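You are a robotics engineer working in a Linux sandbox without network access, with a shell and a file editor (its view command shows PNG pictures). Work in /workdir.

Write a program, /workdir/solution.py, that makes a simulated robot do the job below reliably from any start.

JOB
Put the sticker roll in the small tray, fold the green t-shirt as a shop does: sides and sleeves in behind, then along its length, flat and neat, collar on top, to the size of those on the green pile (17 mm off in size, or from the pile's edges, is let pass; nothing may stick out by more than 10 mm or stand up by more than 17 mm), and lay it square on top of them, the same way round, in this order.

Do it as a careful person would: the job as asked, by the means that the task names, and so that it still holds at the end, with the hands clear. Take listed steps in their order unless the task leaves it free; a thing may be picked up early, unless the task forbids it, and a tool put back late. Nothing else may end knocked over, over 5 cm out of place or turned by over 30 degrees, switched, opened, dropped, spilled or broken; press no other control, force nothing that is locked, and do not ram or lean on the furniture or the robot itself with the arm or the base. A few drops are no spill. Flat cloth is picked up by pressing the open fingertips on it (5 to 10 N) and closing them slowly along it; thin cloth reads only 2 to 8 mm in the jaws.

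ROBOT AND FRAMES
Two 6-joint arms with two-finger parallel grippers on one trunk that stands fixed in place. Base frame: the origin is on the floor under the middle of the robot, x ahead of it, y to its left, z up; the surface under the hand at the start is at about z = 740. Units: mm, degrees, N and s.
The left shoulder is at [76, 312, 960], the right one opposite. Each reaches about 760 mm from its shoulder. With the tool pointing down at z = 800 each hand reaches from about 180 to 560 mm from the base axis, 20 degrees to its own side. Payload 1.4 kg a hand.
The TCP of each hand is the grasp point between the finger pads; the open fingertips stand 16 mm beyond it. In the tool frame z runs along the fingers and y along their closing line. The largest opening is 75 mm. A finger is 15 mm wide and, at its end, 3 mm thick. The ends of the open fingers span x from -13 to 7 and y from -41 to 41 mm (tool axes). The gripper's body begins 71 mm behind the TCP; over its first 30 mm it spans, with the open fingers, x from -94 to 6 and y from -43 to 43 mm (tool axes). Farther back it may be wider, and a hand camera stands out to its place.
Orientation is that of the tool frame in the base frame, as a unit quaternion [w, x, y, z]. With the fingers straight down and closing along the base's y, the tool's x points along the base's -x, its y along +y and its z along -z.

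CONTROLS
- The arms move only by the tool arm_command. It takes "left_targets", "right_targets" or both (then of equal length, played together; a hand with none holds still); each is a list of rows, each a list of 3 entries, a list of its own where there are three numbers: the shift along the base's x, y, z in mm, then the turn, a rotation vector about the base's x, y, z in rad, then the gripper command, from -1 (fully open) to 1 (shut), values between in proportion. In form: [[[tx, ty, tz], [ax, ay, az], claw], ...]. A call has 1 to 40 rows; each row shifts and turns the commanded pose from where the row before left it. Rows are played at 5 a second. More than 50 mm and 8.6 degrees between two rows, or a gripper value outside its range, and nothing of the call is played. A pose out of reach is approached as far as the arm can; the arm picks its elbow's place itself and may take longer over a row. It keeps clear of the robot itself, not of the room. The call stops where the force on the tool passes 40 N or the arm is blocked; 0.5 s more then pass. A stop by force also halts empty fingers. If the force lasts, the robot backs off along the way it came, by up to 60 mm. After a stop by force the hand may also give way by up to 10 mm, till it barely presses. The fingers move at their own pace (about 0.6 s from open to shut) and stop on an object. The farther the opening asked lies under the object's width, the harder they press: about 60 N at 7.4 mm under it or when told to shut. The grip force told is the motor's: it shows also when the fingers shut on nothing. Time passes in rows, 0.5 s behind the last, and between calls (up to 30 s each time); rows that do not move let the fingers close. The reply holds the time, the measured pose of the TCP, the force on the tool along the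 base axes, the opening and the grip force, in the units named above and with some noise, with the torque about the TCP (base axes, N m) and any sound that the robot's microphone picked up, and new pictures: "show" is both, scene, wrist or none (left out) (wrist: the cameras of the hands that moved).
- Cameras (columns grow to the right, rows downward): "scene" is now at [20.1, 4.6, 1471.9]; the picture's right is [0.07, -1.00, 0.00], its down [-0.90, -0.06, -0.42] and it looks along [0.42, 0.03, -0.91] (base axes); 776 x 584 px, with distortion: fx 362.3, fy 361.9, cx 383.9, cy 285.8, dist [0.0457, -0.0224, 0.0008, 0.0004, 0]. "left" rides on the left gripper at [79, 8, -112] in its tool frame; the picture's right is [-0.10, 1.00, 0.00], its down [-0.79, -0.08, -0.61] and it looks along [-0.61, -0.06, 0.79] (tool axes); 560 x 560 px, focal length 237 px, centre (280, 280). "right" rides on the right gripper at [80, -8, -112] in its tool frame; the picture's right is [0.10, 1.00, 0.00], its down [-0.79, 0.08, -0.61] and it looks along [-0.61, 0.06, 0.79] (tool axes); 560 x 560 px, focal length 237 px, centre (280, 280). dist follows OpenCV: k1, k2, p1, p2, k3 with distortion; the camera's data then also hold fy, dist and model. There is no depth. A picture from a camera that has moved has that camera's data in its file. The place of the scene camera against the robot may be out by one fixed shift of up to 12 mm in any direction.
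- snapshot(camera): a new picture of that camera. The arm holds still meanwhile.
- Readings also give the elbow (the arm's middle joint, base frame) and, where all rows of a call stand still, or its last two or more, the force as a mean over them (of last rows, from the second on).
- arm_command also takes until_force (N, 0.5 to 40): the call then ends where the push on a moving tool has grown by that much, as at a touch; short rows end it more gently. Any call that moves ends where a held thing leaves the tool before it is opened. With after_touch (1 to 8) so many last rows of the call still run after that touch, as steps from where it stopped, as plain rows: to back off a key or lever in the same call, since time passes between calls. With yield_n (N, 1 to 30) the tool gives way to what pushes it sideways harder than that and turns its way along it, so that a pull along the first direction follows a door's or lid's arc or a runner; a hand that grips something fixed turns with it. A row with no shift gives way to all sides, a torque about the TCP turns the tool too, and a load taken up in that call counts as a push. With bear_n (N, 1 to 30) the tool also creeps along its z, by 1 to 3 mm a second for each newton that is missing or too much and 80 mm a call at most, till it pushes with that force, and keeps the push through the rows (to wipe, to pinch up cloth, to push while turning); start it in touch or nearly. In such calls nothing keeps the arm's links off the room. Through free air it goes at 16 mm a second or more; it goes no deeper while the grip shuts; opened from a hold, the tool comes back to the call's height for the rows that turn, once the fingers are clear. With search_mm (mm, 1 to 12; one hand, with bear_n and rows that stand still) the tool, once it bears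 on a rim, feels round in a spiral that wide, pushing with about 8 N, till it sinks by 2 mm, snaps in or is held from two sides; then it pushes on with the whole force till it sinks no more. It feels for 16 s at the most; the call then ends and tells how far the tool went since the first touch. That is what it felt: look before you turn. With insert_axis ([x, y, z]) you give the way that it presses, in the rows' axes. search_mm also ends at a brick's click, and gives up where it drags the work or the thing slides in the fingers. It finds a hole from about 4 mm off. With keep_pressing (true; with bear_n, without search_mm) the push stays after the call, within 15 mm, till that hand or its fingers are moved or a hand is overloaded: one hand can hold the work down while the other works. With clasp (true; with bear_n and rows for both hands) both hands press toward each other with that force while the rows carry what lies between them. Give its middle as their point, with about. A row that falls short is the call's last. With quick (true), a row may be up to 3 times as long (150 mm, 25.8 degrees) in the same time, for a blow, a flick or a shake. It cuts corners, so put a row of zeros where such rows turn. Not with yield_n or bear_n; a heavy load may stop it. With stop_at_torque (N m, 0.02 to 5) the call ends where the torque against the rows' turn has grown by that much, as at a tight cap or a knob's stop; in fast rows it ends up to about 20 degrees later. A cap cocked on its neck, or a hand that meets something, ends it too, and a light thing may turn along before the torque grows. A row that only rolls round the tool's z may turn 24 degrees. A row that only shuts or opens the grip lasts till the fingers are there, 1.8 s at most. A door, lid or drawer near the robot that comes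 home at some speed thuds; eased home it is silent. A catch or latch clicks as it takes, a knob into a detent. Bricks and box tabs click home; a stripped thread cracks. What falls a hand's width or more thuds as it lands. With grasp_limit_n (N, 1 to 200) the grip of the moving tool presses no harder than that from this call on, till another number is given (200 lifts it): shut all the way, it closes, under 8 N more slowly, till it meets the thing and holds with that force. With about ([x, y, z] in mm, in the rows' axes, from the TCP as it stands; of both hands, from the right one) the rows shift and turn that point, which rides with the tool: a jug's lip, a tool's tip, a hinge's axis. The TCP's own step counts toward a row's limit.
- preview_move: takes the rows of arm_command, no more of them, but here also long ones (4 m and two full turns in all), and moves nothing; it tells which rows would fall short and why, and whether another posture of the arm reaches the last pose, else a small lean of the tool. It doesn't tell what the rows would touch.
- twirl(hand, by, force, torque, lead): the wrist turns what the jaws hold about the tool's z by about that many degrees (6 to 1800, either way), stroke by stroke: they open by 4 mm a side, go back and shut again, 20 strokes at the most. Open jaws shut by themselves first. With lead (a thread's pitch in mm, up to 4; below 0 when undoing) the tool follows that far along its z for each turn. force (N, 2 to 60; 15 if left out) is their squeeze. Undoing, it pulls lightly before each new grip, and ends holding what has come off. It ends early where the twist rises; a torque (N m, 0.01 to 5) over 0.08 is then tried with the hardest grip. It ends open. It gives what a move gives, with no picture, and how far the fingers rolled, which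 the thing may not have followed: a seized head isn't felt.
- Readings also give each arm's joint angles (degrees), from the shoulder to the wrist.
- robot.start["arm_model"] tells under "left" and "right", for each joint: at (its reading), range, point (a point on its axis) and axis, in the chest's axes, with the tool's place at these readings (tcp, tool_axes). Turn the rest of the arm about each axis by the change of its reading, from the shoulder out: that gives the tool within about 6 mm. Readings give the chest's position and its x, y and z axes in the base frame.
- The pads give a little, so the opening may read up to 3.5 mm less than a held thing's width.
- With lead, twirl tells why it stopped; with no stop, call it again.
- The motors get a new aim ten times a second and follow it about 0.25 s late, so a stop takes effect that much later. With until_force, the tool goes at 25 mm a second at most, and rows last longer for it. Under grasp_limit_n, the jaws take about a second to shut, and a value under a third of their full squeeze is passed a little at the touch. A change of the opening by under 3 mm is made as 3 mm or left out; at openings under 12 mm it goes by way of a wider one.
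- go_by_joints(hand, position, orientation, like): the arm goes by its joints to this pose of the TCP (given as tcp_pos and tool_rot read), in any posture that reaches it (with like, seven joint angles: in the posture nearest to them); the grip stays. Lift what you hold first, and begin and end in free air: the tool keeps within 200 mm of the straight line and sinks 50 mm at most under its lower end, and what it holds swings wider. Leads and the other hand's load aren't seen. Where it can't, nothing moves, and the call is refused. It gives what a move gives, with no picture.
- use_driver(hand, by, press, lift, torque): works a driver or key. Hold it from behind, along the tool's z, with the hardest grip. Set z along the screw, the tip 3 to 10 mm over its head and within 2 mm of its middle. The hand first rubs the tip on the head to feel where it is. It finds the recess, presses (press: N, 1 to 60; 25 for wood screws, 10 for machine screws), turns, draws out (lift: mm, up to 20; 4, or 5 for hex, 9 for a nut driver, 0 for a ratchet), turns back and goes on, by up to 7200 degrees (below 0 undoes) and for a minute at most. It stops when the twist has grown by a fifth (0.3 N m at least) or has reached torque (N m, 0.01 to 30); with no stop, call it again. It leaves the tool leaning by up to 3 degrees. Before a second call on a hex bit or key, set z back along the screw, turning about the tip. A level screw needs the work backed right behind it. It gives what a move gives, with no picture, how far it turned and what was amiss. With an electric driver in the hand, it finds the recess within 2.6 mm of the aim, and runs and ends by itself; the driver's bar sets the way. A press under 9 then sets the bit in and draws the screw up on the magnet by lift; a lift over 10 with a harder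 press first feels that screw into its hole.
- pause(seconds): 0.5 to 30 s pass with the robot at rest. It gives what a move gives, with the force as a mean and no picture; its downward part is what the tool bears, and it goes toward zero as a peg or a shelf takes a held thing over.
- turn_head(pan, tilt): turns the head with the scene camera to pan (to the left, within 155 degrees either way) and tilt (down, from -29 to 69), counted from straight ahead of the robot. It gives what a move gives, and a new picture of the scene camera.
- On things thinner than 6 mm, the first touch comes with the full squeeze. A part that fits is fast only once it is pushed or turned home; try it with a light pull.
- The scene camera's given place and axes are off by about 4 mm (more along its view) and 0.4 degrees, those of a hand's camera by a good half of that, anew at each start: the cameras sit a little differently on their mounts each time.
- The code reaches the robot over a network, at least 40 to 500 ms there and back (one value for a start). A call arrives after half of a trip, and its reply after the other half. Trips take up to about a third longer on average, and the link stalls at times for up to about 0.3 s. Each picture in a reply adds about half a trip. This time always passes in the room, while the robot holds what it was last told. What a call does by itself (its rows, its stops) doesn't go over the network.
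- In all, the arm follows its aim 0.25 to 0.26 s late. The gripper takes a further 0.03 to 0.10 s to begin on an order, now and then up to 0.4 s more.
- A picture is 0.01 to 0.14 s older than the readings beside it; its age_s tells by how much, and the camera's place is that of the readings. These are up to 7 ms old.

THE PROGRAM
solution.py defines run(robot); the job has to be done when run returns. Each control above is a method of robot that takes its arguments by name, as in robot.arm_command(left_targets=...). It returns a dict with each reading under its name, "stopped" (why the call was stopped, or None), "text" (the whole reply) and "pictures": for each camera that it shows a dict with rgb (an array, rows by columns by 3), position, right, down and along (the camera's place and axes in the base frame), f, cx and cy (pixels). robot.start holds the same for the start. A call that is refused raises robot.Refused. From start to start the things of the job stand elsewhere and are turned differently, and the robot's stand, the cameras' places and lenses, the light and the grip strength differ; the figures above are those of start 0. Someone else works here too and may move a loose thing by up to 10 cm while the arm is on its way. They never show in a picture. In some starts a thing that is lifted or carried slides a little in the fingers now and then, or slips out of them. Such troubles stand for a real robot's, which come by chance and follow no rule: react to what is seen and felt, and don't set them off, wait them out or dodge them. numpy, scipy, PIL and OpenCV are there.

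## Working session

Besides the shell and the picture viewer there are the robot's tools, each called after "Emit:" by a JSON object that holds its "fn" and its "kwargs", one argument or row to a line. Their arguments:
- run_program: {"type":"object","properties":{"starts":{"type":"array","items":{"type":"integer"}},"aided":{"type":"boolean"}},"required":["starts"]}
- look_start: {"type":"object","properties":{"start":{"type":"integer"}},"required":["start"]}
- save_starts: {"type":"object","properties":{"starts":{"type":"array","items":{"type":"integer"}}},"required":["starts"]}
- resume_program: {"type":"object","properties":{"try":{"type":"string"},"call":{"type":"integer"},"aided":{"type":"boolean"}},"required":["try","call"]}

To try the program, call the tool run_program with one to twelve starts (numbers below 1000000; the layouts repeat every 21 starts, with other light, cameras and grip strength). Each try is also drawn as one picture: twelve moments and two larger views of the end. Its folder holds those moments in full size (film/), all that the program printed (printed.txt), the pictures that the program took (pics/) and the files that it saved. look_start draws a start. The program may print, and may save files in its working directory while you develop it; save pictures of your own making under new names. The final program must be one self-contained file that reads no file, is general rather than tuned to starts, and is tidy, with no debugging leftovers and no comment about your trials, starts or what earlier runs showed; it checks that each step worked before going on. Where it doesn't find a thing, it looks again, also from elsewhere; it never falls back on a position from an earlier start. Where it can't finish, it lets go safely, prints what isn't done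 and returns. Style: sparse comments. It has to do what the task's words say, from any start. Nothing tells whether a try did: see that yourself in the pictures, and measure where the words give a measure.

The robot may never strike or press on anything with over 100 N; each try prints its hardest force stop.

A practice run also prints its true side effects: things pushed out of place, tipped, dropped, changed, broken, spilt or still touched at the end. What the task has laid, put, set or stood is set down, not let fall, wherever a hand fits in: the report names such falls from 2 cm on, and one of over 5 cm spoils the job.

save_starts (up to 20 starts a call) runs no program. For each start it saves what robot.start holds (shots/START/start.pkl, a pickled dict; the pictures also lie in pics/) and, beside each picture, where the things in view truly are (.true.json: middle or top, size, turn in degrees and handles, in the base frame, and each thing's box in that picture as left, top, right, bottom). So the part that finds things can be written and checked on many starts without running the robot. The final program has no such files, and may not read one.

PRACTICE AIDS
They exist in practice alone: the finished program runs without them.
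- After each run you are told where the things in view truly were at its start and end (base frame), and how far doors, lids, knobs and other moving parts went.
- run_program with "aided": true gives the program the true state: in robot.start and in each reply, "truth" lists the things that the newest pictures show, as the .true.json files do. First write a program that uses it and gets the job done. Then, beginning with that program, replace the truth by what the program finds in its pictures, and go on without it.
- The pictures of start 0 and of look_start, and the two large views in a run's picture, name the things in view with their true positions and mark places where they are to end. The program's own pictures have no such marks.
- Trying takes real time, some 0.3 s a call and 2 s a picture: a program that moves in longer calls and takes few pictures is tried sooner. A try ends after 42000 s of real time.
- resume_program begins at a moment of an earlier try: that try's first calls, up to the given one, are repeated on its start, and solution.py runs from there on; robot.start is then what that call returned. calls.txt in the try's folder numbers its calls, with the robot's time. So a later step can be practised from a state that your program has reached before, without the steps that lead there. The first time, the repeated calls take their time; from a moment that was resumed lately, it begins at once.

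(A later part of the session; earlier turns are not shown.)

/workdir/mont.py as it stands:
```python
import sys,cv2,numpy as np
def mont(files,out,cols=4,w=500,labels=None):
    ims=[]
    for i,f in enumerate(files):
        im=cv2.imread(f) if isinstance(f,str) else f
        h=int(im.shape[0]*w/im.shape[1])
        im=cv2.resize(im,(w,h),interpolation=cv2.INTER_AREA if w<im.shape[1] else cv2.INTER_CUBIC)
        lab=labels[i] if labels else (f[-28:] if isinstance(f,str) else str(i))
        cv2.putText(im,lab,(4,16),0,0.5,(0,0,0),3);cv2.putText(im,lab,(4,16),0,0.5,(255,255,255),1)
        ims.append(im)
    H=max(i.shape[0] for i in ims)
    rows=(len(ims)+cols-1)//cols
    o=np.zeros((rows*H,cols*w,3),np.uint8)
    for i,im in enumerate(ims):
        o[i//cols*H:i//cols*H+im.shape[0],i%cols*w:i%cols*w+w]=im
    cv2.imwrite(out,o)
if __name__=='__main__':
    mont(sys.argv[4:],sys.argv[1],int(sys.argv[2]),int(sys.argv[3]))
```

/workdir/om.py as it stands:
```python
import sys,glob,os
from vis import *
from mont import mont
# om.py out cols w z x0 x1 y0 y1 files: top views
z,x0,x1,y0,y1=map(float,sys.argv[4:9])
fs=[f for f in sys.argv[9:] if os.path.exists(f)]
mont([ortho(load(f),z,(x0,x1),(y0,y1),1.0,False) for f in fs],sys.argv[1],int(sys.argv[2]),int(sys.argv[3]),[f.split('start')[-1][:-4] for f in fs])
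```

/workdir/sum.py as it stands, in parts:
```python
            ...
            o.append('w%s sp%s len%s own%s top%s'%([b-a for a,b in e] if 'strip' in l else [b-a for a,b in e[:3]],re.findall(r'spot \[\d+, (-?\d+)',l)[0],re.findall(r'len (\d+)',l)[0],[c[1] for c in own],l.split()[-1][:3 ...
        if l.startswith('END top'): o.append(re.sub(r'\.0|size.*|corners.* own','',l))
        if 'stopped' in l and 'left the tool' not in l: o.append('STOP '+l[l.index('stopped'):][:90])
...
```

Emit:
{"fn": "run_program", "kwargs": {
  "starts": [0,1,2,3,4,5,6,7,8,10,12,13],
  "aided": true
}}

```text
start 0: the program ran to its end; ended at 159 s after 93 calls; force stops 0; side effects: none; picture: runs/016_start0/film.png
truly, at the start (base frame, mm): sticker roll middle [529.0, 326.0, 754.0], turned 89.0 degrees; green t-shirt middle [449.0, 51.0, 742.0], its own corners (two of the hem, then the upper outer ends) [[615.0, 283.0, 742.0], [282.0, 283.0, 742.0], [196.0, -63.0, 743.0], [701.0, -63.0, 743.0]], the middle of its top edge [448.0, -151.0, 742.0], 100% lying open; folded green t-shirt middle [395.0, -293.0, 771.0], turned -88.0 degrees; folded green t-shirt middle [396.0, -287.0, 750.0], turned -91.0 degrees; small tray middle [611.0, -279.0, 751.0], turned 167.0 degrees
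truly, at the end (base frame, mm): sticker roll middle [529.0, 326.0, 754.0], turned 89.0 degrees; prize dish top [611.0, -279.0, 744.0], turned 167.0 degrees; green t-shirt middle [388.0, -291.0, 793.0], its own corners (two of the hem, then the upper outer ends) [[452.0, -167.0, 754.0], [472.0, -381.0, 784.0], [447.0, -274.0, 789.0], [459.0, -289.0, 791.0]], the middle of its top edge [506.0, -295.0, 783.0], 33% lying open; folded green t-shirt middle [395.0, -293.0, 771.0], turned -88.0 degrees; folded green t-shirt middle [396.0, -287.0, 750.0], turned -91.0 degrees

start 1: the program ran to its end; ended at 155 s after 97 calls; force stops 0; side effects: none; picture: runs/016_start1/film.png
truly, at the start (base frame, mm): sticker roll middle [339.0, 261.0, 754.0], turned 170.0 degrees; prize dish top [627.0, -376.0, 744.0], turned -180.0 degrees; green t-shirt middle [427.0, -12.0, 742.0], its own corners (two of the hem, then the upper outer ends) [[577.0, 231.0, 742.0], [245.0, 208.0, 742.0], [184.0, -144.0, 743.0], [687.0, -109.0, 743.0]], the middle of its top edge [442.0, -214.0, 742.0], 100% lying open; folded green t-shirt middle [424.0, -375.0, 771.0], turned -83.0 degrees; folded green t-shirt middle [424.0, -367.0, 750.0], turned -86.0 degrees; small tray middle [627.0, -376.0, 751.0], turned -180.0 degrees
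truly, at the end (base frame, mm): sticker roll middle [339.0, 261.0, 754.0], turned 170.0 degrees; prize dish top [627.0, -376.0, 744.0], turned -180.0 degrees; green t-shirt middle [409.0, -386.0, 794.0], its own corners (two of the hem, then the upper outer ends) [[480.0, -299.0, 797.0], [485.0, -460.0, 781.0], [482.0, -358.0, 794.0], [468.0, -354.0, 801.0]], the middle of its top edge [527.0, -387.0, 783.0], 32% lying open; folded green t-shirt middle [424.0, -375.0, 771.0], turned -83.0 degrees; folded green t-shirt middle [424.0, -367.0, 750.0], turned -86.0 degrees

start 2: the program ran to its end; ended at 142 s after 98 calls; force stops 0; side effects: none; picture: runs/016_start2/film.png
truly, at the start (base frame, mm): sticker roll middle [323.0, 312.0, 754.0], turned 46.0 degrees; prize dish top [631.0, -318.0, 744.0], turned -166.0 degrees; green t-shirt middle [405.0, 5.0, 742.0], its own corners (two of the hem, then the upper outer ends) [[525.0, 264.0, 742.0], [198.0, 202.0, 742.0], [179.0, -155.0, 743.0], [675.0, -60.0, 743.0]], the middle of its top edge [443.0, -194.0, 742.0], 100% lying open; folded green t-shirt middle [423.0, -343.0, 771.0], turned -85.0 degrees; folded green t-shirt middle [421.0, -342.0, 750.0], turned -88.0 degrees
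truly, at the end (base frame, mm): sticker roll middle [323.0, 312.0, 754.0], turned 46.0 degrees; prize dish top [631.0, -318.0, 744.0], turned -166.0 degrees; green t-shirt middle [413.0, -345.0, 798.0], its own corners (two of the hem, then the upper outer ends) [[453.0, -248.0, 778.0], [476.0, -414.0, 788.0], [446.0, -324.0, 805.0], [516.0, -290.0, 783.0]], the middle of its top edge [519.0, -378.0, 783.0], 31% lying open; folded green t-shirt middle [423.0, -343.0, 771.0], turned -85.0 degrees; folded green t-shirt middle [421.0, -342.0, 750.0], turned -88.0 degrees

start 3: the program ran to its end; ended at 141 s after 93 calls; force stops 0; side effects: none; picture: runs/016_start3/film.png
truly, at the start (base frame, mm): sticker roll middle [402.0, 421.0, 754.0], turned 55.0 degrees; prize dish top [621.0, -303.0, 744.0], turned 170.0 degrees; green t-shirt middle [415.0, 85.0, 742.0], its own corners (two of the hem, then the upper outer ends) [[553.0, 335.0, 742.0], [222.0, 295.0, 742.0], [178.0, -59.0, 743.0], [679.0, 1.0, 743.0]], the middle of its top edge [439.0, -116.0, 742.0], 100% lying open; folded green t-shirt middle [406.0, -259.0, 771.0], turned -86.0 degrees; folded green t-shirt middle [405.0, -256.0, 750.0], turned -89.0 degrees; small tray middle [621.0, -303.0, 751.0], turned 170.0 degrees
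truly, at the end (base frame, mm): sticker roll middle [402.0, 421.0, 754.0], turned 55.0 degrees; prize dish top [621.0, -303.0, 744.0], turned 170.0 degrees; green t-shirt middle [393.0, -255.0, 793.0], its own corners (two of the hem, then the upper outer ends) [[457.0, -142.0, 777.0], [476.0, -342.0, 786.0], [471.0, -250.0, 785.0], [449.0, -236.0, 795.0]], the middle of its top edge [515.0, -254.0, 783.0], 33% lying open; folded green t-shirt middle [407.0, -259.0, 771.0], turned -86.0 degrees; folded green t-shirt middle [405.0, -256.0, 750.0], turned -89.0 degrees

start 4: the program ran to its end; ended at 137 s after 97 calls; force stops 0; side effects: none; picture: runs/016_start4/film.png
truly, at the start (base frame, mm): sticker roll middle [425.0, 365.0, 754.0], turned 29.0 degrees; prize dish top [601.0, -327.0, 744.0], turned 173.0 degrees; green t-shirt middle [439.0, 47.0, 742.0], its own corners (two of the hem, then the upper outer ends) [[610.0, 276.0, 742.0], [277.0, 282.0, 742.0], [185.0, -63.0, 743.0], [690.0, -72.0, 743.0]], the middle of its top edge [436.0, -156.0, 742.0], 100% lying open; folded green t-shirt middle [386.0, -316.0, 771.0], turned -77.0 degrees; folded green t-shirt middle [384.0, -309.0, 750.0], turned -80.0 degrees; small tray middle [601.0, -327.0, 751.0], turned 173.0 degrees
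truly, at the end (base frame, mm): sticker roll middle [425.0, 365.0, 754.0], turned 29.0 degrees; prize dish top [601.0, -327.0, 744.0], turned 173.0 degrees; green t-shirt middle [371.0, -323.0, 795.0], its own corners (two of the hem, then the upper outer ends) [[438.0, -224.0, 787.0], [446.0, -371.0, 787.0], [443.0, -308.0, 788.0], [431.0, -306.0, 792.0]], the middle of its top edge [489.0, -319.0, 783.0], 33% lying open; folded green t-shirt middle [386.0, -316.0, 771.0], turned -77.0 degrees; folded green t-shirt middle [384.0, -309.0, 750.0], turned -80.0 degrees

start 5: the program ran to its end; ended at 185 s after 100 calls; force stops 0; side effects: none; picture: runs/016_start5/film.png
truly, at the start (base frame, mm): sticker roll middle [315.0, 269.0, 754.0], turned -128.0 degrees; prize dish top [649.0, -321.0, 744.0], turned -179.0 degrees; green t-shirt middle [435.0, 8.0, 742.0], its own corners (two of the hem, then the upper outer ends) [[566.0, 261.0, 742.0], [237.0, 214.0, 742.0], [201.0, -141.0, 743.0], [701.0, -70.0, 743.0]], the middle of its top edge [463.0, -193.0, 742.0], 100% lying open; folded green t-shirt middle [443.0, -347.0, 771.0], turned -85.0 degrees; folded green t-shirt middle [441.0, -345.0, 750.0], turned -88.0 degrees; small tray middle [649.0, -321.0, 751.0], turned -179.0 degrees
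truly, at the end (base frame, mm): sticker roll middle [315.0, 269.0, 754.0], turned -128.0 degrees; prize dish top [649.0, -321.0, 744.0], turned -179.0 degrees; green t-shirt middle [438.0, -354.0, 795.0], its own corners (two of the hem, then the upper outer ends) [[485.0, -271.0, 798.0], [499.0, -414.0, 797.0], [505.0, -354.0, 787.0], [521.0, -305.0, 783.0]], the middle of its top edge [558.0, -372.0, 783.0], 32% lying open; folded green t-shirt middle [442.0, -347.0, 771.0], turned -85.0 degrees; folded green t-shirt middle [441.0, -345.0, 750.0], turned -88.0 degrees

start 6: the program ran to its end; ended at 159 s after 99 calls; force stops 0; side effects: none; picture: runs/016_start6/film.png
truly, at the start (base frame, mm): sticker roll middle [437.0, 368.0, 754.0], turned -34.0 degrees; prize dish top [658.0, -340.0, 744.0], turned -178.0 degrees; green t-shirt middle [444.0, 15.0, 742.0], its own corners (two of the hem, then the upper outer ends) [[584.0, 264.0, 742.0], [253.0, 228.0, 742.0], [206.0, -126.0, 743.0], [707.0, -71.0, 743.0]], the middle of its top edge [466.0, -186.0, 742.0], 100% lying open; folded green t-shirt middle [451.0, -349.0, 771.0], turned -84.0 degrees; folded green t-shirt middle [451.0, -344.0, 750.0], turned -86.0 degrees
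truly, at the end (base frame, mm): sticker roll middle [437.0, 368.0, 754.0], turned -34.0 degrees; prize dish top [658.0, -340.0, 744.0], turned -178.0 degrees; green t-shirt middle [445.0, -356.0, 794.0], its own corners (two of the hem, then the upper outer ends) [[517.0, -270.0, 784.0], [542.0, -450.0, 770.0], [494.0, -354.0, 793.0], [516.0, -347.0, 797.0]], the middle of its top edge [551.0, -366.0, 783.0], 30% lying open; folded green t-shirt middle [451.0, -349.0, 771.0], turned -84.0 degrees; folded green t-shirt middle [451.0, -344.0, 750.0], turned -86.0 degrees

start 7: the program ran to its end; ended at 155 s after 105 calls; force stops 0; side effects: none; picture: runs/016_start7/film.png
truly, at the start (base frame, mm): sticker roll middle [441.0, 458.0, 754.0], turned 69.0 degrees; prize dish top [636.0, -193.0, 744.0], turned -175.0 degrees; green t-shirt middle [416.0, 119.0, 742.0], its own corners (two of the hem, then the upper outer ends) [[547.0, 372.0, 742.0], [217.0, 324.0, 742.0], [183.0, -31.0, 743.0], [682.0, 42.0, 743.0]], the middle of its top edge [445.0, -82.0, 742.0], 100% lying open; folded green t-shirt middle [423.0, -240.0, 771.0], turned -70.0 degrees; folded green t-shirt middle [421.0, -232.0, 750.0], turned -72.0 degrees; small tray middle [636.0, -193.0, 751.0], turned -175.0 degrees
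truly, at the end (base frame, mm): sticker roll middle [441.0, 458.0, 754.0], turned 69.0 degrees; prize dish top [636.0, -193.0, 744.0], turned -175.0 degrees; green t-shirt middle [417.0, -239.0, 793.0], its own corners (two of the hem, then the upper outer ends) [[431.0, -136.0, 765.0], [515.0, -278.0, 787.0], [460.0, -220.0, 787.0], [467.0, -163.0, 796.0]], the middle of its top edge [538.0, -222.0, 783.0], 34% lying open; folded green t-shirt middle [425.0, -238.0, 771.0], turned -70.0 degrees; folded green t-shirt middle [422.0, -230.0, 750.0], turned -73.0 degrees

start 8: the program ran to its end; ended at 140 s after 97 calls; force stops 0; side effects: none; picture: runs/016_start8/film.png
truly, at the start (base frame, mm): sticker roll middle [394.0, 363.0, 754.0], turned -121.0 degrees; prize dish top [657.0, -303.0, 744.0], turned -180.0 degrees; green t-shirt middle [455.0, 59.0, 742.0], its own corners (two of the hem, then the upper outer ends) [[603.0, 303.0, 742.0], [271.0, 277.0, 742.0], [212.0, -75.0, 743.0], [715.0, -36.0, 743.0]], the middle of its top edge [470.0, -143.0, 742.0], 100% lying open; folded green t-shirt middle [450.0, -291.0, 771.0], turned -91.0 degrees; folded green t-shirt middle [448.0, -290.0, 750.0], turned -94.0 degrees; small tray middle [657.0, -303.0, 751.0], turned -180.0 degrees
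truly, at the end (base frame, mm): sticker roll middle [394.0, 363.0, 754.0], turned -121.0 degrees; prize dish top [657.0, -303.0, 744.0], turned -180.0 degrees; green t-shirt middle [437.0, -287.0, 797.0], its own corners (two of the hem, then the upper outer ends) [[528.0, -225.0, 786.0], [507.0, -336.0, 795.0], [492.0, -287.0, 792.0], [503.0, -275.0, 800.0]], the middle of its top edge [550.0, -304.0, 783.0], 31% lying open; folded green t-shirt middle [450.0, -291.0, 771.0], turned -91.0 degrees; folded green t-shirt middle [448.0, -290.0, 750.0], turned -94.0 degrees

start 10: the program ran to its end; ended at 139 s after 103 calls; force stops 0; side effects: none; picture: runs/016_start10/film.png
truly, at the start (base frame, mm): sticker roll middle [374.0, 333.0, 754.0], turned -78.0 degrees; prize dish top [632.0, -282.0, 744.0], turned -170.0 degrees; green t-shirt middle [417.0, 49.0, 742.0], its own corners (two of the hem, then the upper outer ends) [[546.0, 304.0, 742.0], [217.0, 252.0, 742.0], [186.0, -104.0, 743.0], [685.0, -25.0, 743.0]], the middle of its top edge [449.0, -151.0, 742.0], 100% lying open; folded green t-shirt middle [428.0, -297.0, 771.0], turned -84.0 degrees; folded green t-shirt middle [426.0, -295.0, 750.0], turned -87.0 degrees; small tray middle [632.0, -282.0, 751.0], turned -170.0 degrees
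truly, at the end (base frame, mm): sticker roll middle [374.0, 333.0, 754.0], turned -78.0 degrees; prize dish top [632.0, -282.0, 744.0], turned -170.0 degrees; green t-shirt middle [419.0, -302.0, 795.0], its own corners (two of the hem, then the upper outer ends) [[473.0, -174.0, 769.0], [494.0, -355.0, 785.0], [496.0, -289.0, 783.0], [468.0, -292.0, 792.0]], the middle of its top edge [539.0, -296.0, 783.0], 34% lying open; folded green t-shirt middle [430.0, -298.0, 771.0], turned -85.0 degrees; folded green t-shirt middle [428.0, -295.0, 750.0], turned -88.0 degrees

start 12: the program ran to its end; ended at 156 s after 97 calls; force stops 0; side effects: none; picture: runs/016_start12/film.png
truly, at the start (base frame, mm): sticker roll middle [368.0, 304.0, 754.0], turned 178.0 degrees; prize dish top [658.0, -322.0, 744.0], turned -177.0 degrees; green t-shirt middle [437.0, 29.0, 742.0], its own corners (two of the hem, then the upper outer ends) [[572.0, 281.0, 742.0], [242.0, 238.0, 742.0], [202.0, -117.0, 743.0], [702.0, -52.0, 743.0]], the middle of its top edge [463.0, -172.0, 742.0], 100% lying open; folded green t-shirt middle [448.0, -333.0, 771.0], turned -85.0 degrees; folded green t-shirt middle [446.0, -330.0, 750.0], turned -87.0 degrees
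truly, at the end (base frame, mm): sticker roll middle [368.0, 304.0, 754.0], turned 178.0 degrees; prize dish top [658.0, -322.0, 744.0], turned -177.0 degrees; green t-shirt middle [448.0, -343.0, 799.0], its own corners (two of the hem, then the upper outer ends) [[508.0, -321.0, 794.0], [521.0, -380.0, 789.0], [521.0, -339.0, 790.0], [518.0, -351.0, 801.0]], the middle of its top edge [564.0, -353.0, 782.0], 28% lying open; folded green t-shirt middle [448.0, -333.0, 771.0], turned -85.0 degrees; folded green t-shirt middle [446.0, -330.0, 750.0], turned -87.0 degrees

start 13: the program ran to its end; ended at 167 s after 113 calls; force stops 0; side effects: none; picture: runs/016_start13/film.png
truly, at the start (base frame, mm): sticker roll middle [349.0, 299.0, 754.0], turned -109.0 degrees; green t-shirt middle [421.0, 31.0, 742.0], its own corners (two of the hem, then the upper outer ends) [[559.0, 281.0, 742.0], [228.0, 241.0, 742.0], [184.0, -113.0, 743.0], [686.0, -53.0, 743.0]], the middle of its top edge [446.0, -171.0, 742.0], 100% lying open; folded green t-shirt middle [437.0, -323.0, 771.0], turned -86.0 degrees; folded green t-shirt middle [435.0, -319.0, 750.0], turned -89.0 degrees; small tray middle [639.0, -322.0, 751.0], turned -177.0 degrees
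truly, at the end (base frame, mm): sticker roll middle [349.0, 299.0, 754.0], turned -109.0 degrees; prize dish top [639.0, -322.0, 744.0], turned -177.0 degrees; green t-shirt middle [425.0, -337.0, 792.0], its own corners (two of the hem, then the upper outer ends) [[486.0, -250.0, 789.0], [490.0, -420.0, 772.0], [503.0, -321.0, 787.0], [503.0, -326.0, 795.0]], the middle of its top edge [544.0, -346.0, 783.0], 32% lying open; folded green t-shirt middle [437.0, -322.0, 771.0], turned -86.0 degrees; folded green t-shirt middle [435.0, -319.0, 750.0], turned -89.0 degrees
```

```bash
cd /workdir; python3 sum.py 016; cat > views.sh <<'E'
#!/bin/bash
cd /workdir
python3 om.py pics/m3.png 4 390 795 230 600 -520 -130 $(ls runs/$1_start*/map3.png | sort -V)
python3 om.py pics/m2.png 6 260 748 190 700 -130 150 $(ls runs/$1_start*/map2.png | sort -V)
python3 om.py pics/m1.png 6 260 743 190 700 -130 300 $(ls runs/$1_start*/map1.png | sort -V)
E
chmod +x views.sh; ./views.sh 016
```

```text
0 inset 36 mid_open 45 mid_force 7 high1 250 rows 5 taut 1 mid_taut 3 
   a 3.4/4.2 w[264,259,255] sp-38 len439 own[126,-86,8,125] top766 b 3.4/3.8 w[178,179,176,171,177] sp4 len434 own[39,-49,57,-30] top773 
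   c 6.1/4.2 END top 816  [[61,124],[74,-91],[53,17],[64,2]] neck [111,-6] centre [-7,2]  lack0 prev0 short0
1 inset 48 mid_open 45 mid_force 7 high1 345 rows 5 taut 1 mid_taut 3 
   a 3.3/4.1 w[250,250,250] sp-41 len443 own[116,-86,12,159] top763 b 4.4/4.1 w[182,172,172,174,178] sp-10 len433 own[66,-46,57,-43] top771 
   c 4.1/5.5 END top 823  [[65,69],[50,-92],[60,10],[46,15]] neck [101,-24] centre [-16,-9]  lack0 prev2 short0
2 inset 58 mid_open 45 mid_force 7 high1 250 rows 10 taut 1 mid_taut 3 
   a 4.2/4.0 w[253,249,250] sp-41 len448 own[122,-77,11,64] top767 b 3.8/3.8 w[187,187,180,179,180] sp0 len440 own[87,-52,54,-50] top779 
   c 3.6/4.8 END top 828  [[38,92],[47,-75],[25,17],[97,45]] neck [93,-43] centre [-10,-1]  lack0 prev1 short1
3 inset 36 mid_open 70 mid_force 7 high1 345 rows 10 taut 1 mid_taut 3 
   a 3.7/4.0 w[251,252,254] sp-35 len445 own[127,-63,20,176] top770 b 4.0/3.7 w[183,176,172,173,171] sp4 len428 own[70,-36,62,-17] top777 
   c 6.5/5.6 END top 819  [[58,113],[63,-88],[64,5],[44,20]] neck [108,-3] centre [-14,5]  lack0 prev0 short0
4 inset 48 mid_open 70 mid_force 7 high1 250 rows 5 taut 5 mid_taut 3 
   a 3.9/3.5 w[247,248,255] sp-40 len436 own[108,-65,-2,133] top768 b 3.9/3.9 w[186,184,179,175,178] sp5 len430 own[57,-31,54,-1] top775 
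   c 5.1/6.6 END top 823  [[71,78],[46,-67],[57,-5],[46,0]] neck [100,-26] centre [-16,-3]  lack0 prev2 short0
5 inset 58 mid_open 70 mid_force 7 high1 345 rows 5 taut 5 mid_taut 3 
   a 4.1/4.1 w[254,254,252] sp-40 len446 own[132,-58,28,166] top770 STOP stopped in row 16 (left hand): the arm was blocked (arm near the other arm); the commanded b 3.7/4.1 w[194,187,184,179,176] sp-10 len433 own[66,-28,69,-27] top771 
   c 4.4/7.4 END top 820  [[49,72],[51,-72],[62,-12],[82,35]] neck [113,-35] centre [-5,-7]  lack0 prev3 short0
6 inset 36 mid_open 45 mid_force 13 high1 250 rows 10 taut 5 mid_taut 3 
   a 3.7/4.0 w[255,253,253] sp-36 len443 own[130,-72,23,111] top764 b 4.0/3.9 w[187,176,172,172,180] sp-7 len438 own[52,-43,62,-24] top774 
   c 4.5/5.0 END top 823  [[74,72],[80,-110],[42,-9],[65,-5]] neck [98,-27] centre [-7,-6]  lack0 prev2 short1
7 inset 48 mid_open 45 mid_force 13 high1 345 rows 10 taut 5 mid_taut 3 
   a 4.1/3.7 w[245,253,253] sp-36 len437 own[123,-65,16,201] top770 STOP stopped in row 16 (left hand): the arm was blocked (arm near the other arm); the commanded STOP stopped in row 2 (left hand): the arm was blocked (arm near the other arm); the commanded  b 3.7/4.1 w[197,193,183,180,180] sp1 len433 own[71,-48,67,-15] top766 
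   c 3.6/4.9 END top 818  [[41,94],[71,-68],[39,5],[65,56]] neck [112,-24] centre [-8,2]  lack0 prev8 short0
8 inset 58 mid_open 45 mid_force 13 high1 250 rows 5 taut 1 mid_taut 3 
   a 3.8/3.1 w[252,251,256] sp-38 len440 own[121,-67,7,149] top774 b 3.8/3.8 w[200,188,178,182,186] sp3 len439 own[71,-39,62,-3] top770 
   c 4.9/5.2 END top 825  [[77,67],[58,-44],[42,5],[53,17]] neck [100,-11] centre [-13,4]  lack0 prev2 short0
10 inset 36 mid_open 70 mid_force 13 high1 345 rows 5 taut 1 mid_taut 3 
   a 4.1/3.8 w[250,249,250] sp-38 len442 own[120,-80,13,152] top770 STOP stopped in row 3 (left hand): the arm was blocked (arm near the other arm); the commanded  STOP stopped in row 3 (left hand): the arm was blocked (arm near the other arm); the commanded  b 3.5/3.5 w[213,179,173,172,172] sp17 len432 own[91,-50,80,9] top769 
   c 6.8/7.6 END top 822  [[54,120],[59,-62],[67,3],[38,3]] neck [109,-8] centre [-11,-3]  lack0 prev8 short0
12 inset 48 mid_open 70 mid_force 13 high1 250 rows 10 taut 1 mid_taut 3 
   a 3.5/4.1 w[255,254,253] sp-37 len446 own[130,-66,30,119] top763 b 4.1/4.1 w[191,175,167,164,169] sp1 len440 own[77,-48,78,-16] top775 
   c 7.5/8.1 END top 826  [[61,7],[69,-53],[72,-12],[68,-24]] neck [114,-30] centre [-1,-10]  lack0 prev2 short0
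13 inset 58 mid_open 70 mid_force 13 high1 345 rows 10 taut 1 mid_taut 3 
   a 3.9/4.6 w[260,257,257] sp-36 len440 own[120,-82,0,175] top766 STOP stopped in row 2 (left hand): the arm was blocked (arm near the other arm); the commanded  b 3.0/3.2 w[224,180,180,177,172] sp17 len434 own[116,-51,84,-25] top765 
   c 5.3/6.4 END top 823  [[54,68],[46,-101],[66,-4],[66,-9]] neck [105,-31] centre [-13,-14]  lack0 prev16 short1
```

View /workdir/pics/m3.png

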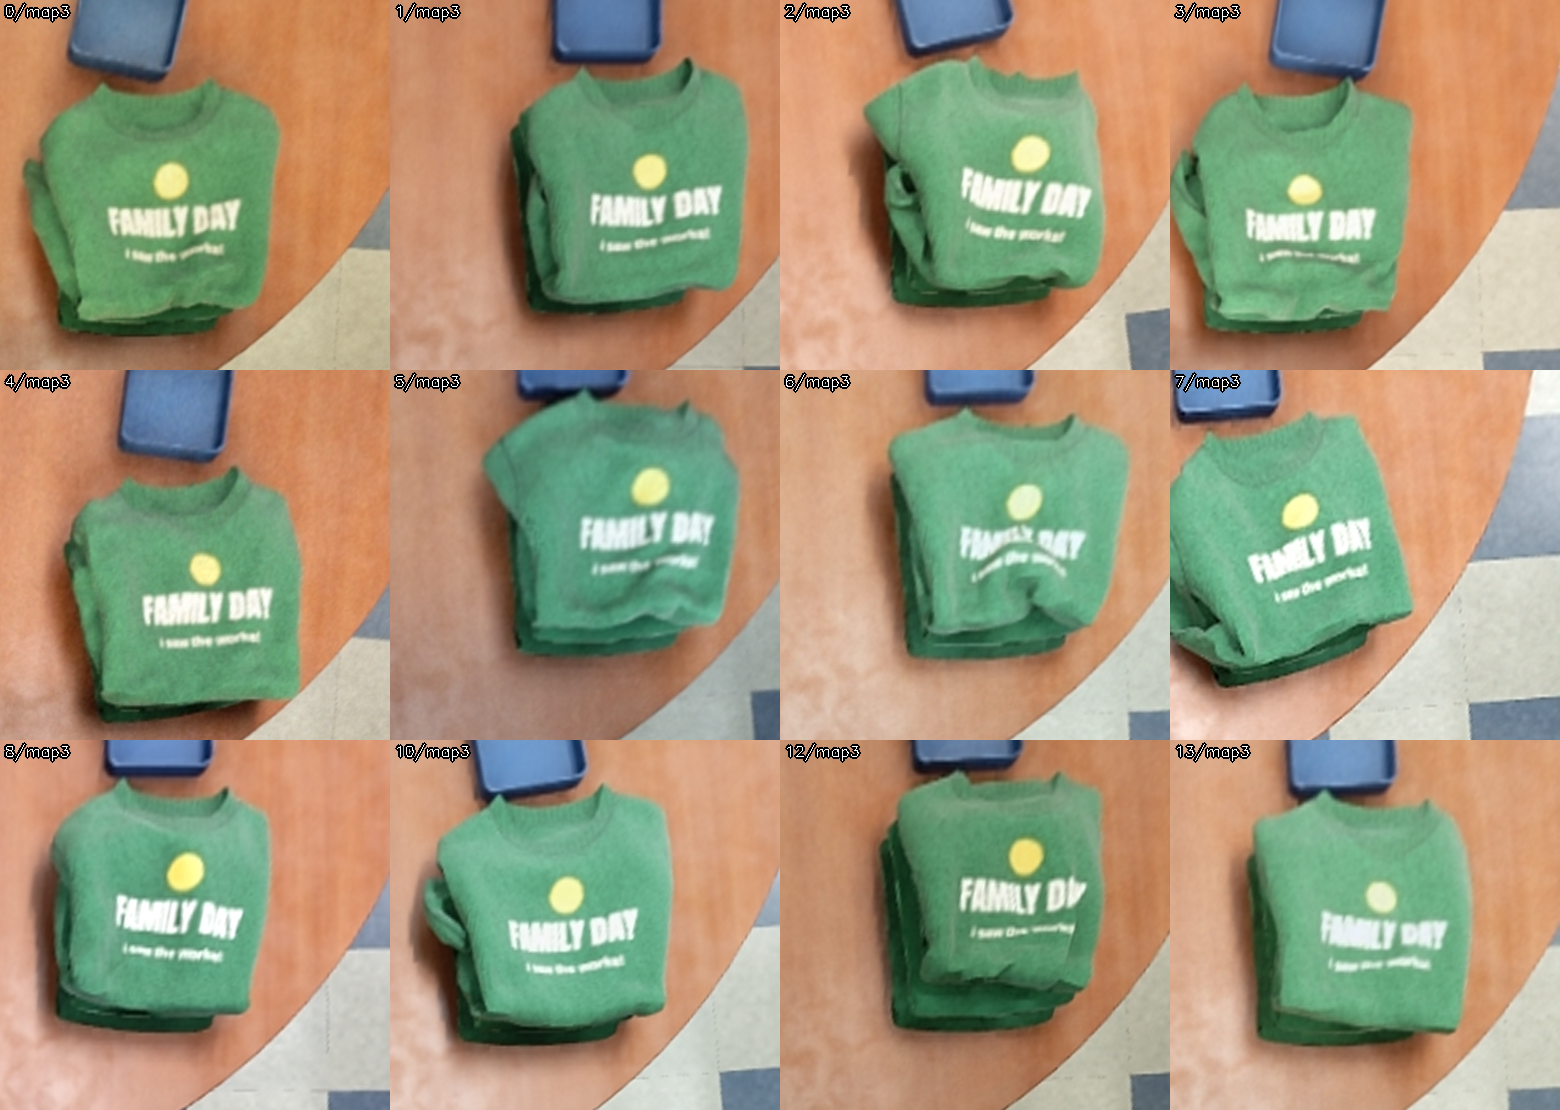

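View /workdir/pics/m2.png

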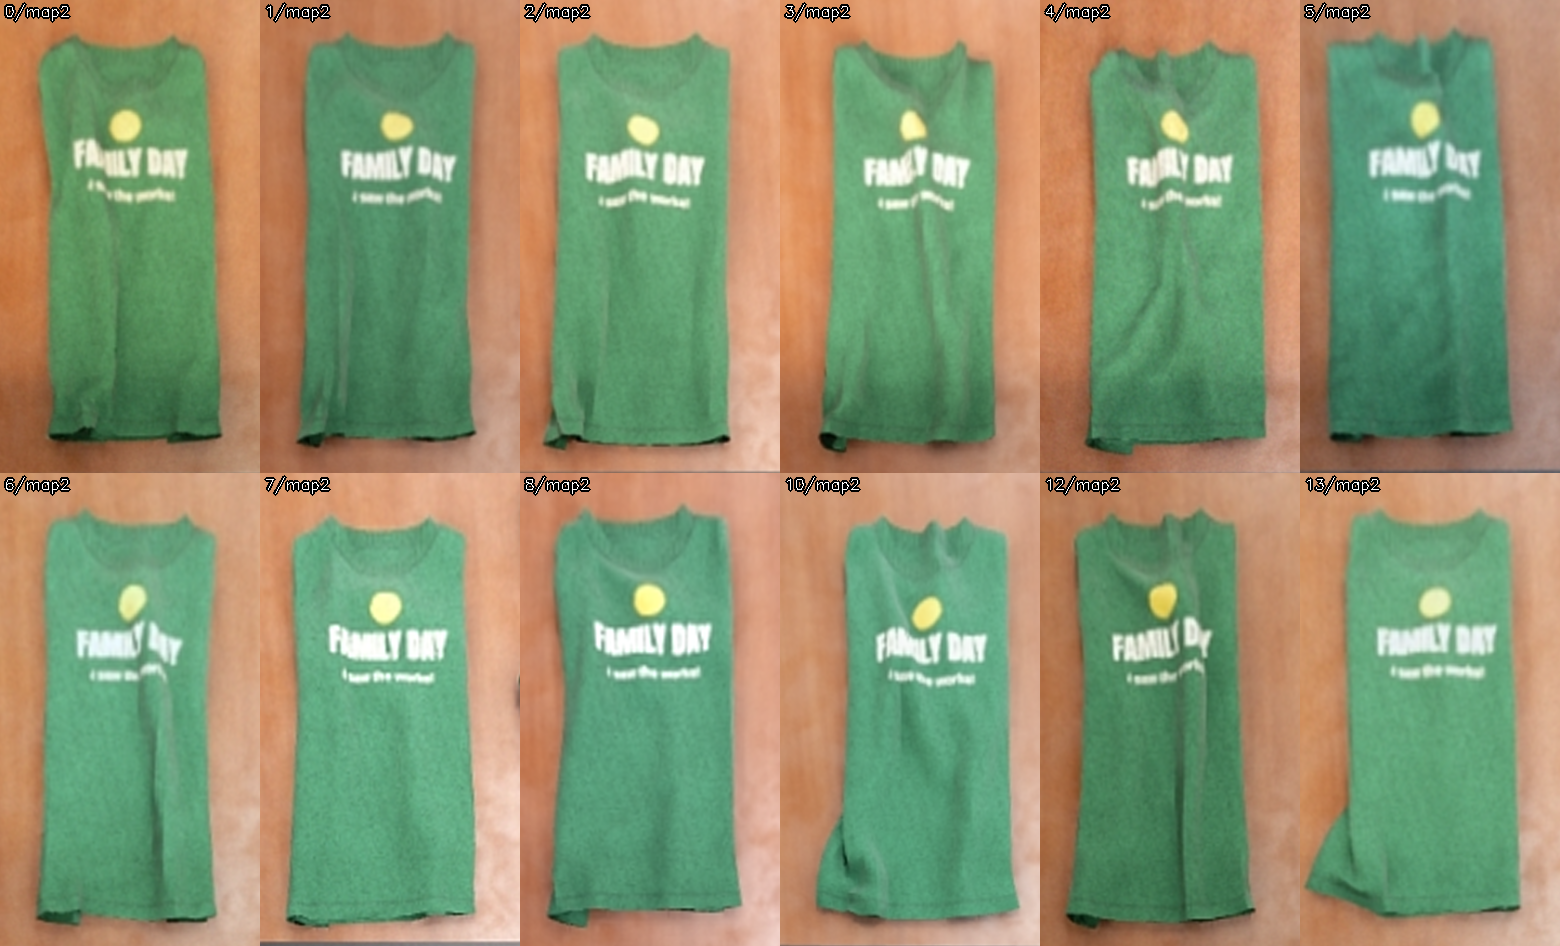

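View /workdir/pics/m1.png

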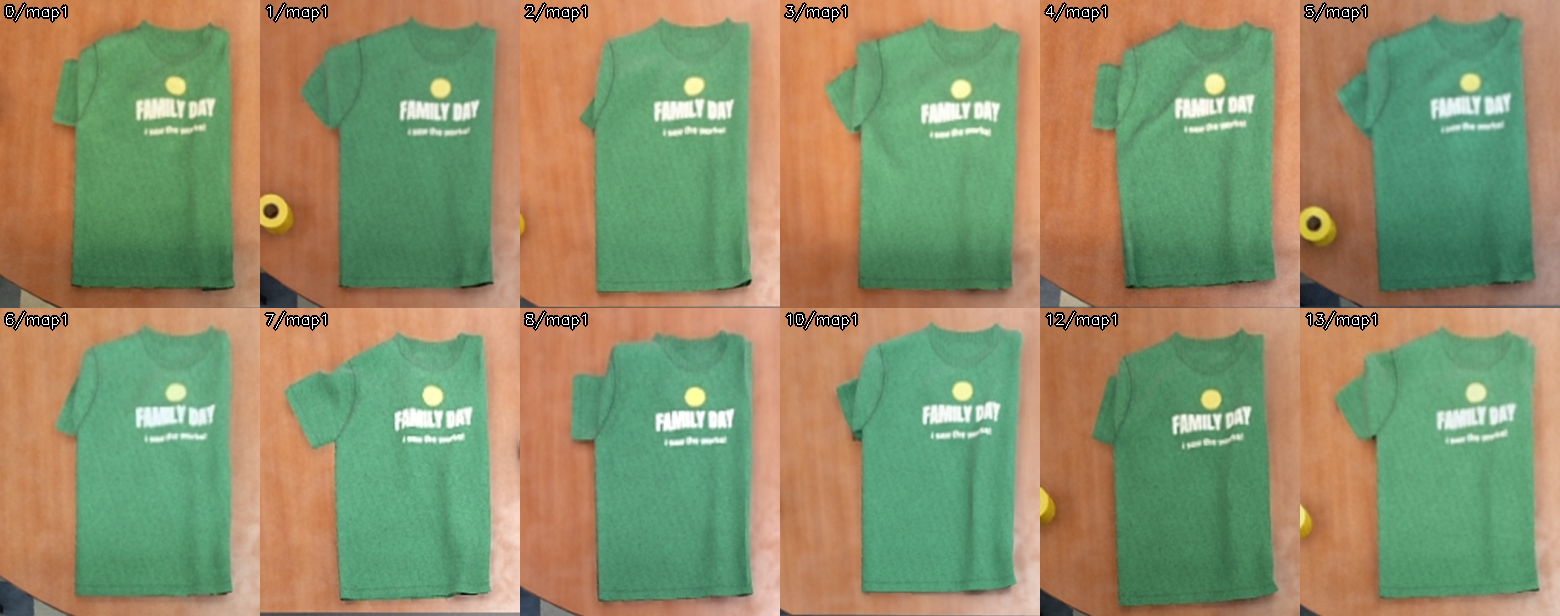

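```bash
cd /workdir && f=""; for k in 0 2 3 12; do for n in press top down free; do f="$f runs/016_start$k/b_${n}_right.png"; done; done; python3 mont.py pics/m.png 4 390 $f; for k in 0 2 3 12 13; do grep -A11 "PINCH b" runs/016_start$k/log.txt | sed -E 's/F\[[^]]*\] //g; s/ w[0-9]+ / /; s/, /,/g; s/corners.*//' | head -7| cut -c1-230; done
```

```text
PINCH b [('right',[0.0,1.0,1.0],3.4),('left',[6.0,-2.0,1.0],3.8)]
 t78.8 n15 R [248,-75,893] w3.4 L [599,-55,877] w3.8 [('r',166,-14,0),('l',175,46,-6)]  
TRUTH top top 911.0 c [444.0,-56.0,798.0] own [[211,-68,849],[222,-45,742],[545,66,741],[566,-28,753]] neck [638.0,-51.0,811.0] 
 t83.3 n13 R [247,87,745] w3.4 L [620,93,750] w3.8 [('r',163,-10,-11),('l',-175,36,-16)]  
TRUTH down top 773.0 c [453.0,9.0,748.0] own [[223,43,742],[223,-45,741],[548,68,741],[569,-18,745]] neck [651.0,11.0,742.0] 
 t85.3 n2 L [620,93,750] w30.0 R [246,86,745] w30.4 [('l',-175,36,-16),('r',163,-10,-11)]  
 t87.2 n3 L [607,97,792] w30.0 R [248,80,778] w30.4 [('l',-175,34,-17),('r',163,-9,-12)]  
PINCH b [('right',[1.0,6.0,-2.0],3.8),('left',[1.0,-2.0,-4.0],3.8)]
 t71.2 n15 R [239,-75,888] w3.8 L [602,-59,878] w3.8 [('r',172,-16,0),('l',-178,41,-10)]  
TRUTH top top 904.0 c [434.0,-54.0,797.0] own [[196,-59,877],[215,-31,742],[548,71,742],[544,-30,752]] neck [626.0,-79.0,820.0] 
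 t75.0 n13 R [244,95,755] w3.6 L [622,91,763] w3.8 [('r',169,-13,-9),('l',-173,27,-16)]  
TRUTH down top 789.0 c [442.0,14.0,750.0] own [[212,107,743],[216,-30,742],[549,71,741],[541,-32,745]] neck [642.0,10.0,742.0] 
 t76.5 n2 L [620,91,760] w29.8 R [243,95,756] w29.6 [('l',-173,27,-16),('r',169,-13,-9)]  
 t77.9 n3 L [605,99,791] w29.8 R [248,94,801] w29.6 [('l',-173,26,-19),('r',168,-14,-7)]  
PINCH b [('right',[-0.0,1.0,-2.0],4.0),('left',[3.0,-1.0,3.0],3.7)]
 t71.3 n15 R [238,-76,895] w4.0 L [594,-73,875] w3.7 [('r',156,-5,0),('l',168,46,-5)]  
TRUTH top top 917.0 c [438.0,-60.0,799.0] own [[195,-48,877],[229,-23,742],[561,64,742],[537,-20,752]] neck [628.0,-64.0,817.0] 
 t75.2 n13 R [246,86,749] w4.0 L [626,78,760] w3.7 [('r',155,1,-12),('l',179,37,-15)]  
TRUTH down top 784.0 c [452.0,11.0,750.0] own [[214,85,742],[229,-23,742],[563,65,741],[539,-13,745]] neck [646.0,12.0,742.0] 
 t76.7 n2 L [627,79,760] w29.8 R [244,86,747] w30.1 [('l',179,38,-15),('r',155,1,-13)]  
 t78.3 n2 L [612,91,791] w29.8 R [243,81,783] w30.1 [('l',179,35,-17),('r',154,2,-12)]  
PINCH b [('right',[1.0,5.0,-7.0],4.1),('left',[2.0,-3.0,1.0],4.1)]
 t78.6 n15 R [243,-77,886] w4.1 L [600,-49,881] w4.1 [('r',175,-19,0),('l',-174,39,-12)]  
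TRUTH top top 911.0 c [444.0,-39.0,797.0] own [[212,-44,877],[222,-28,742],[553,93,743],[558,-1,752]] neck [637.0,-44.0,817.0] 
 t82.7 n13 R [238,91,754] w4.1 L [606,101,745] w4.1 [('r',170,-18,-10),('l',-170,23,-17)]  
TRUTH down top 784.0 c [446.0,25.0,749.0] own [[212,97,741],[222,-28,742],[554,95,741],[558,1,744]] neck [644.0,26.0,742.0] 
 t84.3 n2 L [605,102,743] w30.2 R [238,91,753] w30.2 [('l',-170,23,-17),('r',170,-18,-10)]  
 t85.9 n3 L [598,104,785] w30.2 R [246,89,796] w30.2 [('l',-170,24,-18),('r',169,-17,-8)]  
PINCH b [('right',[5.0,2.0,-5.0],3.0),('left',[9.0,-4.0,11.0],3.2)]
  preview 8 left hand would fall short: row 4 (row 4: the arm would meet the other arm; short by 13.0 mm and 0.0 degrees; no clear posture reaches the last pose from here; it does with the tool turned by [-10.0,-8.0,-7.0] degrees 
right hand would fa
  preview 13 left hand would fall short: row 4 (row 4: the arm would meet the other arm; short by 13.0 mm and 0.0 degrees; no clear posture reaches the last pose from here; it does with the tool turned by [-10.0,-8.0,-8.0] degrees
right hand would fa
  preview 19 left hand would fall short: row 4,5,10 (row 4: the arm would meet the other arm; short by 9.0 mm and 0.0 degrees; no clear posture reaches the last pose from here; it does with the tool turned by [-10.0,-8.0,-8.0] deg
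right hand wo
```

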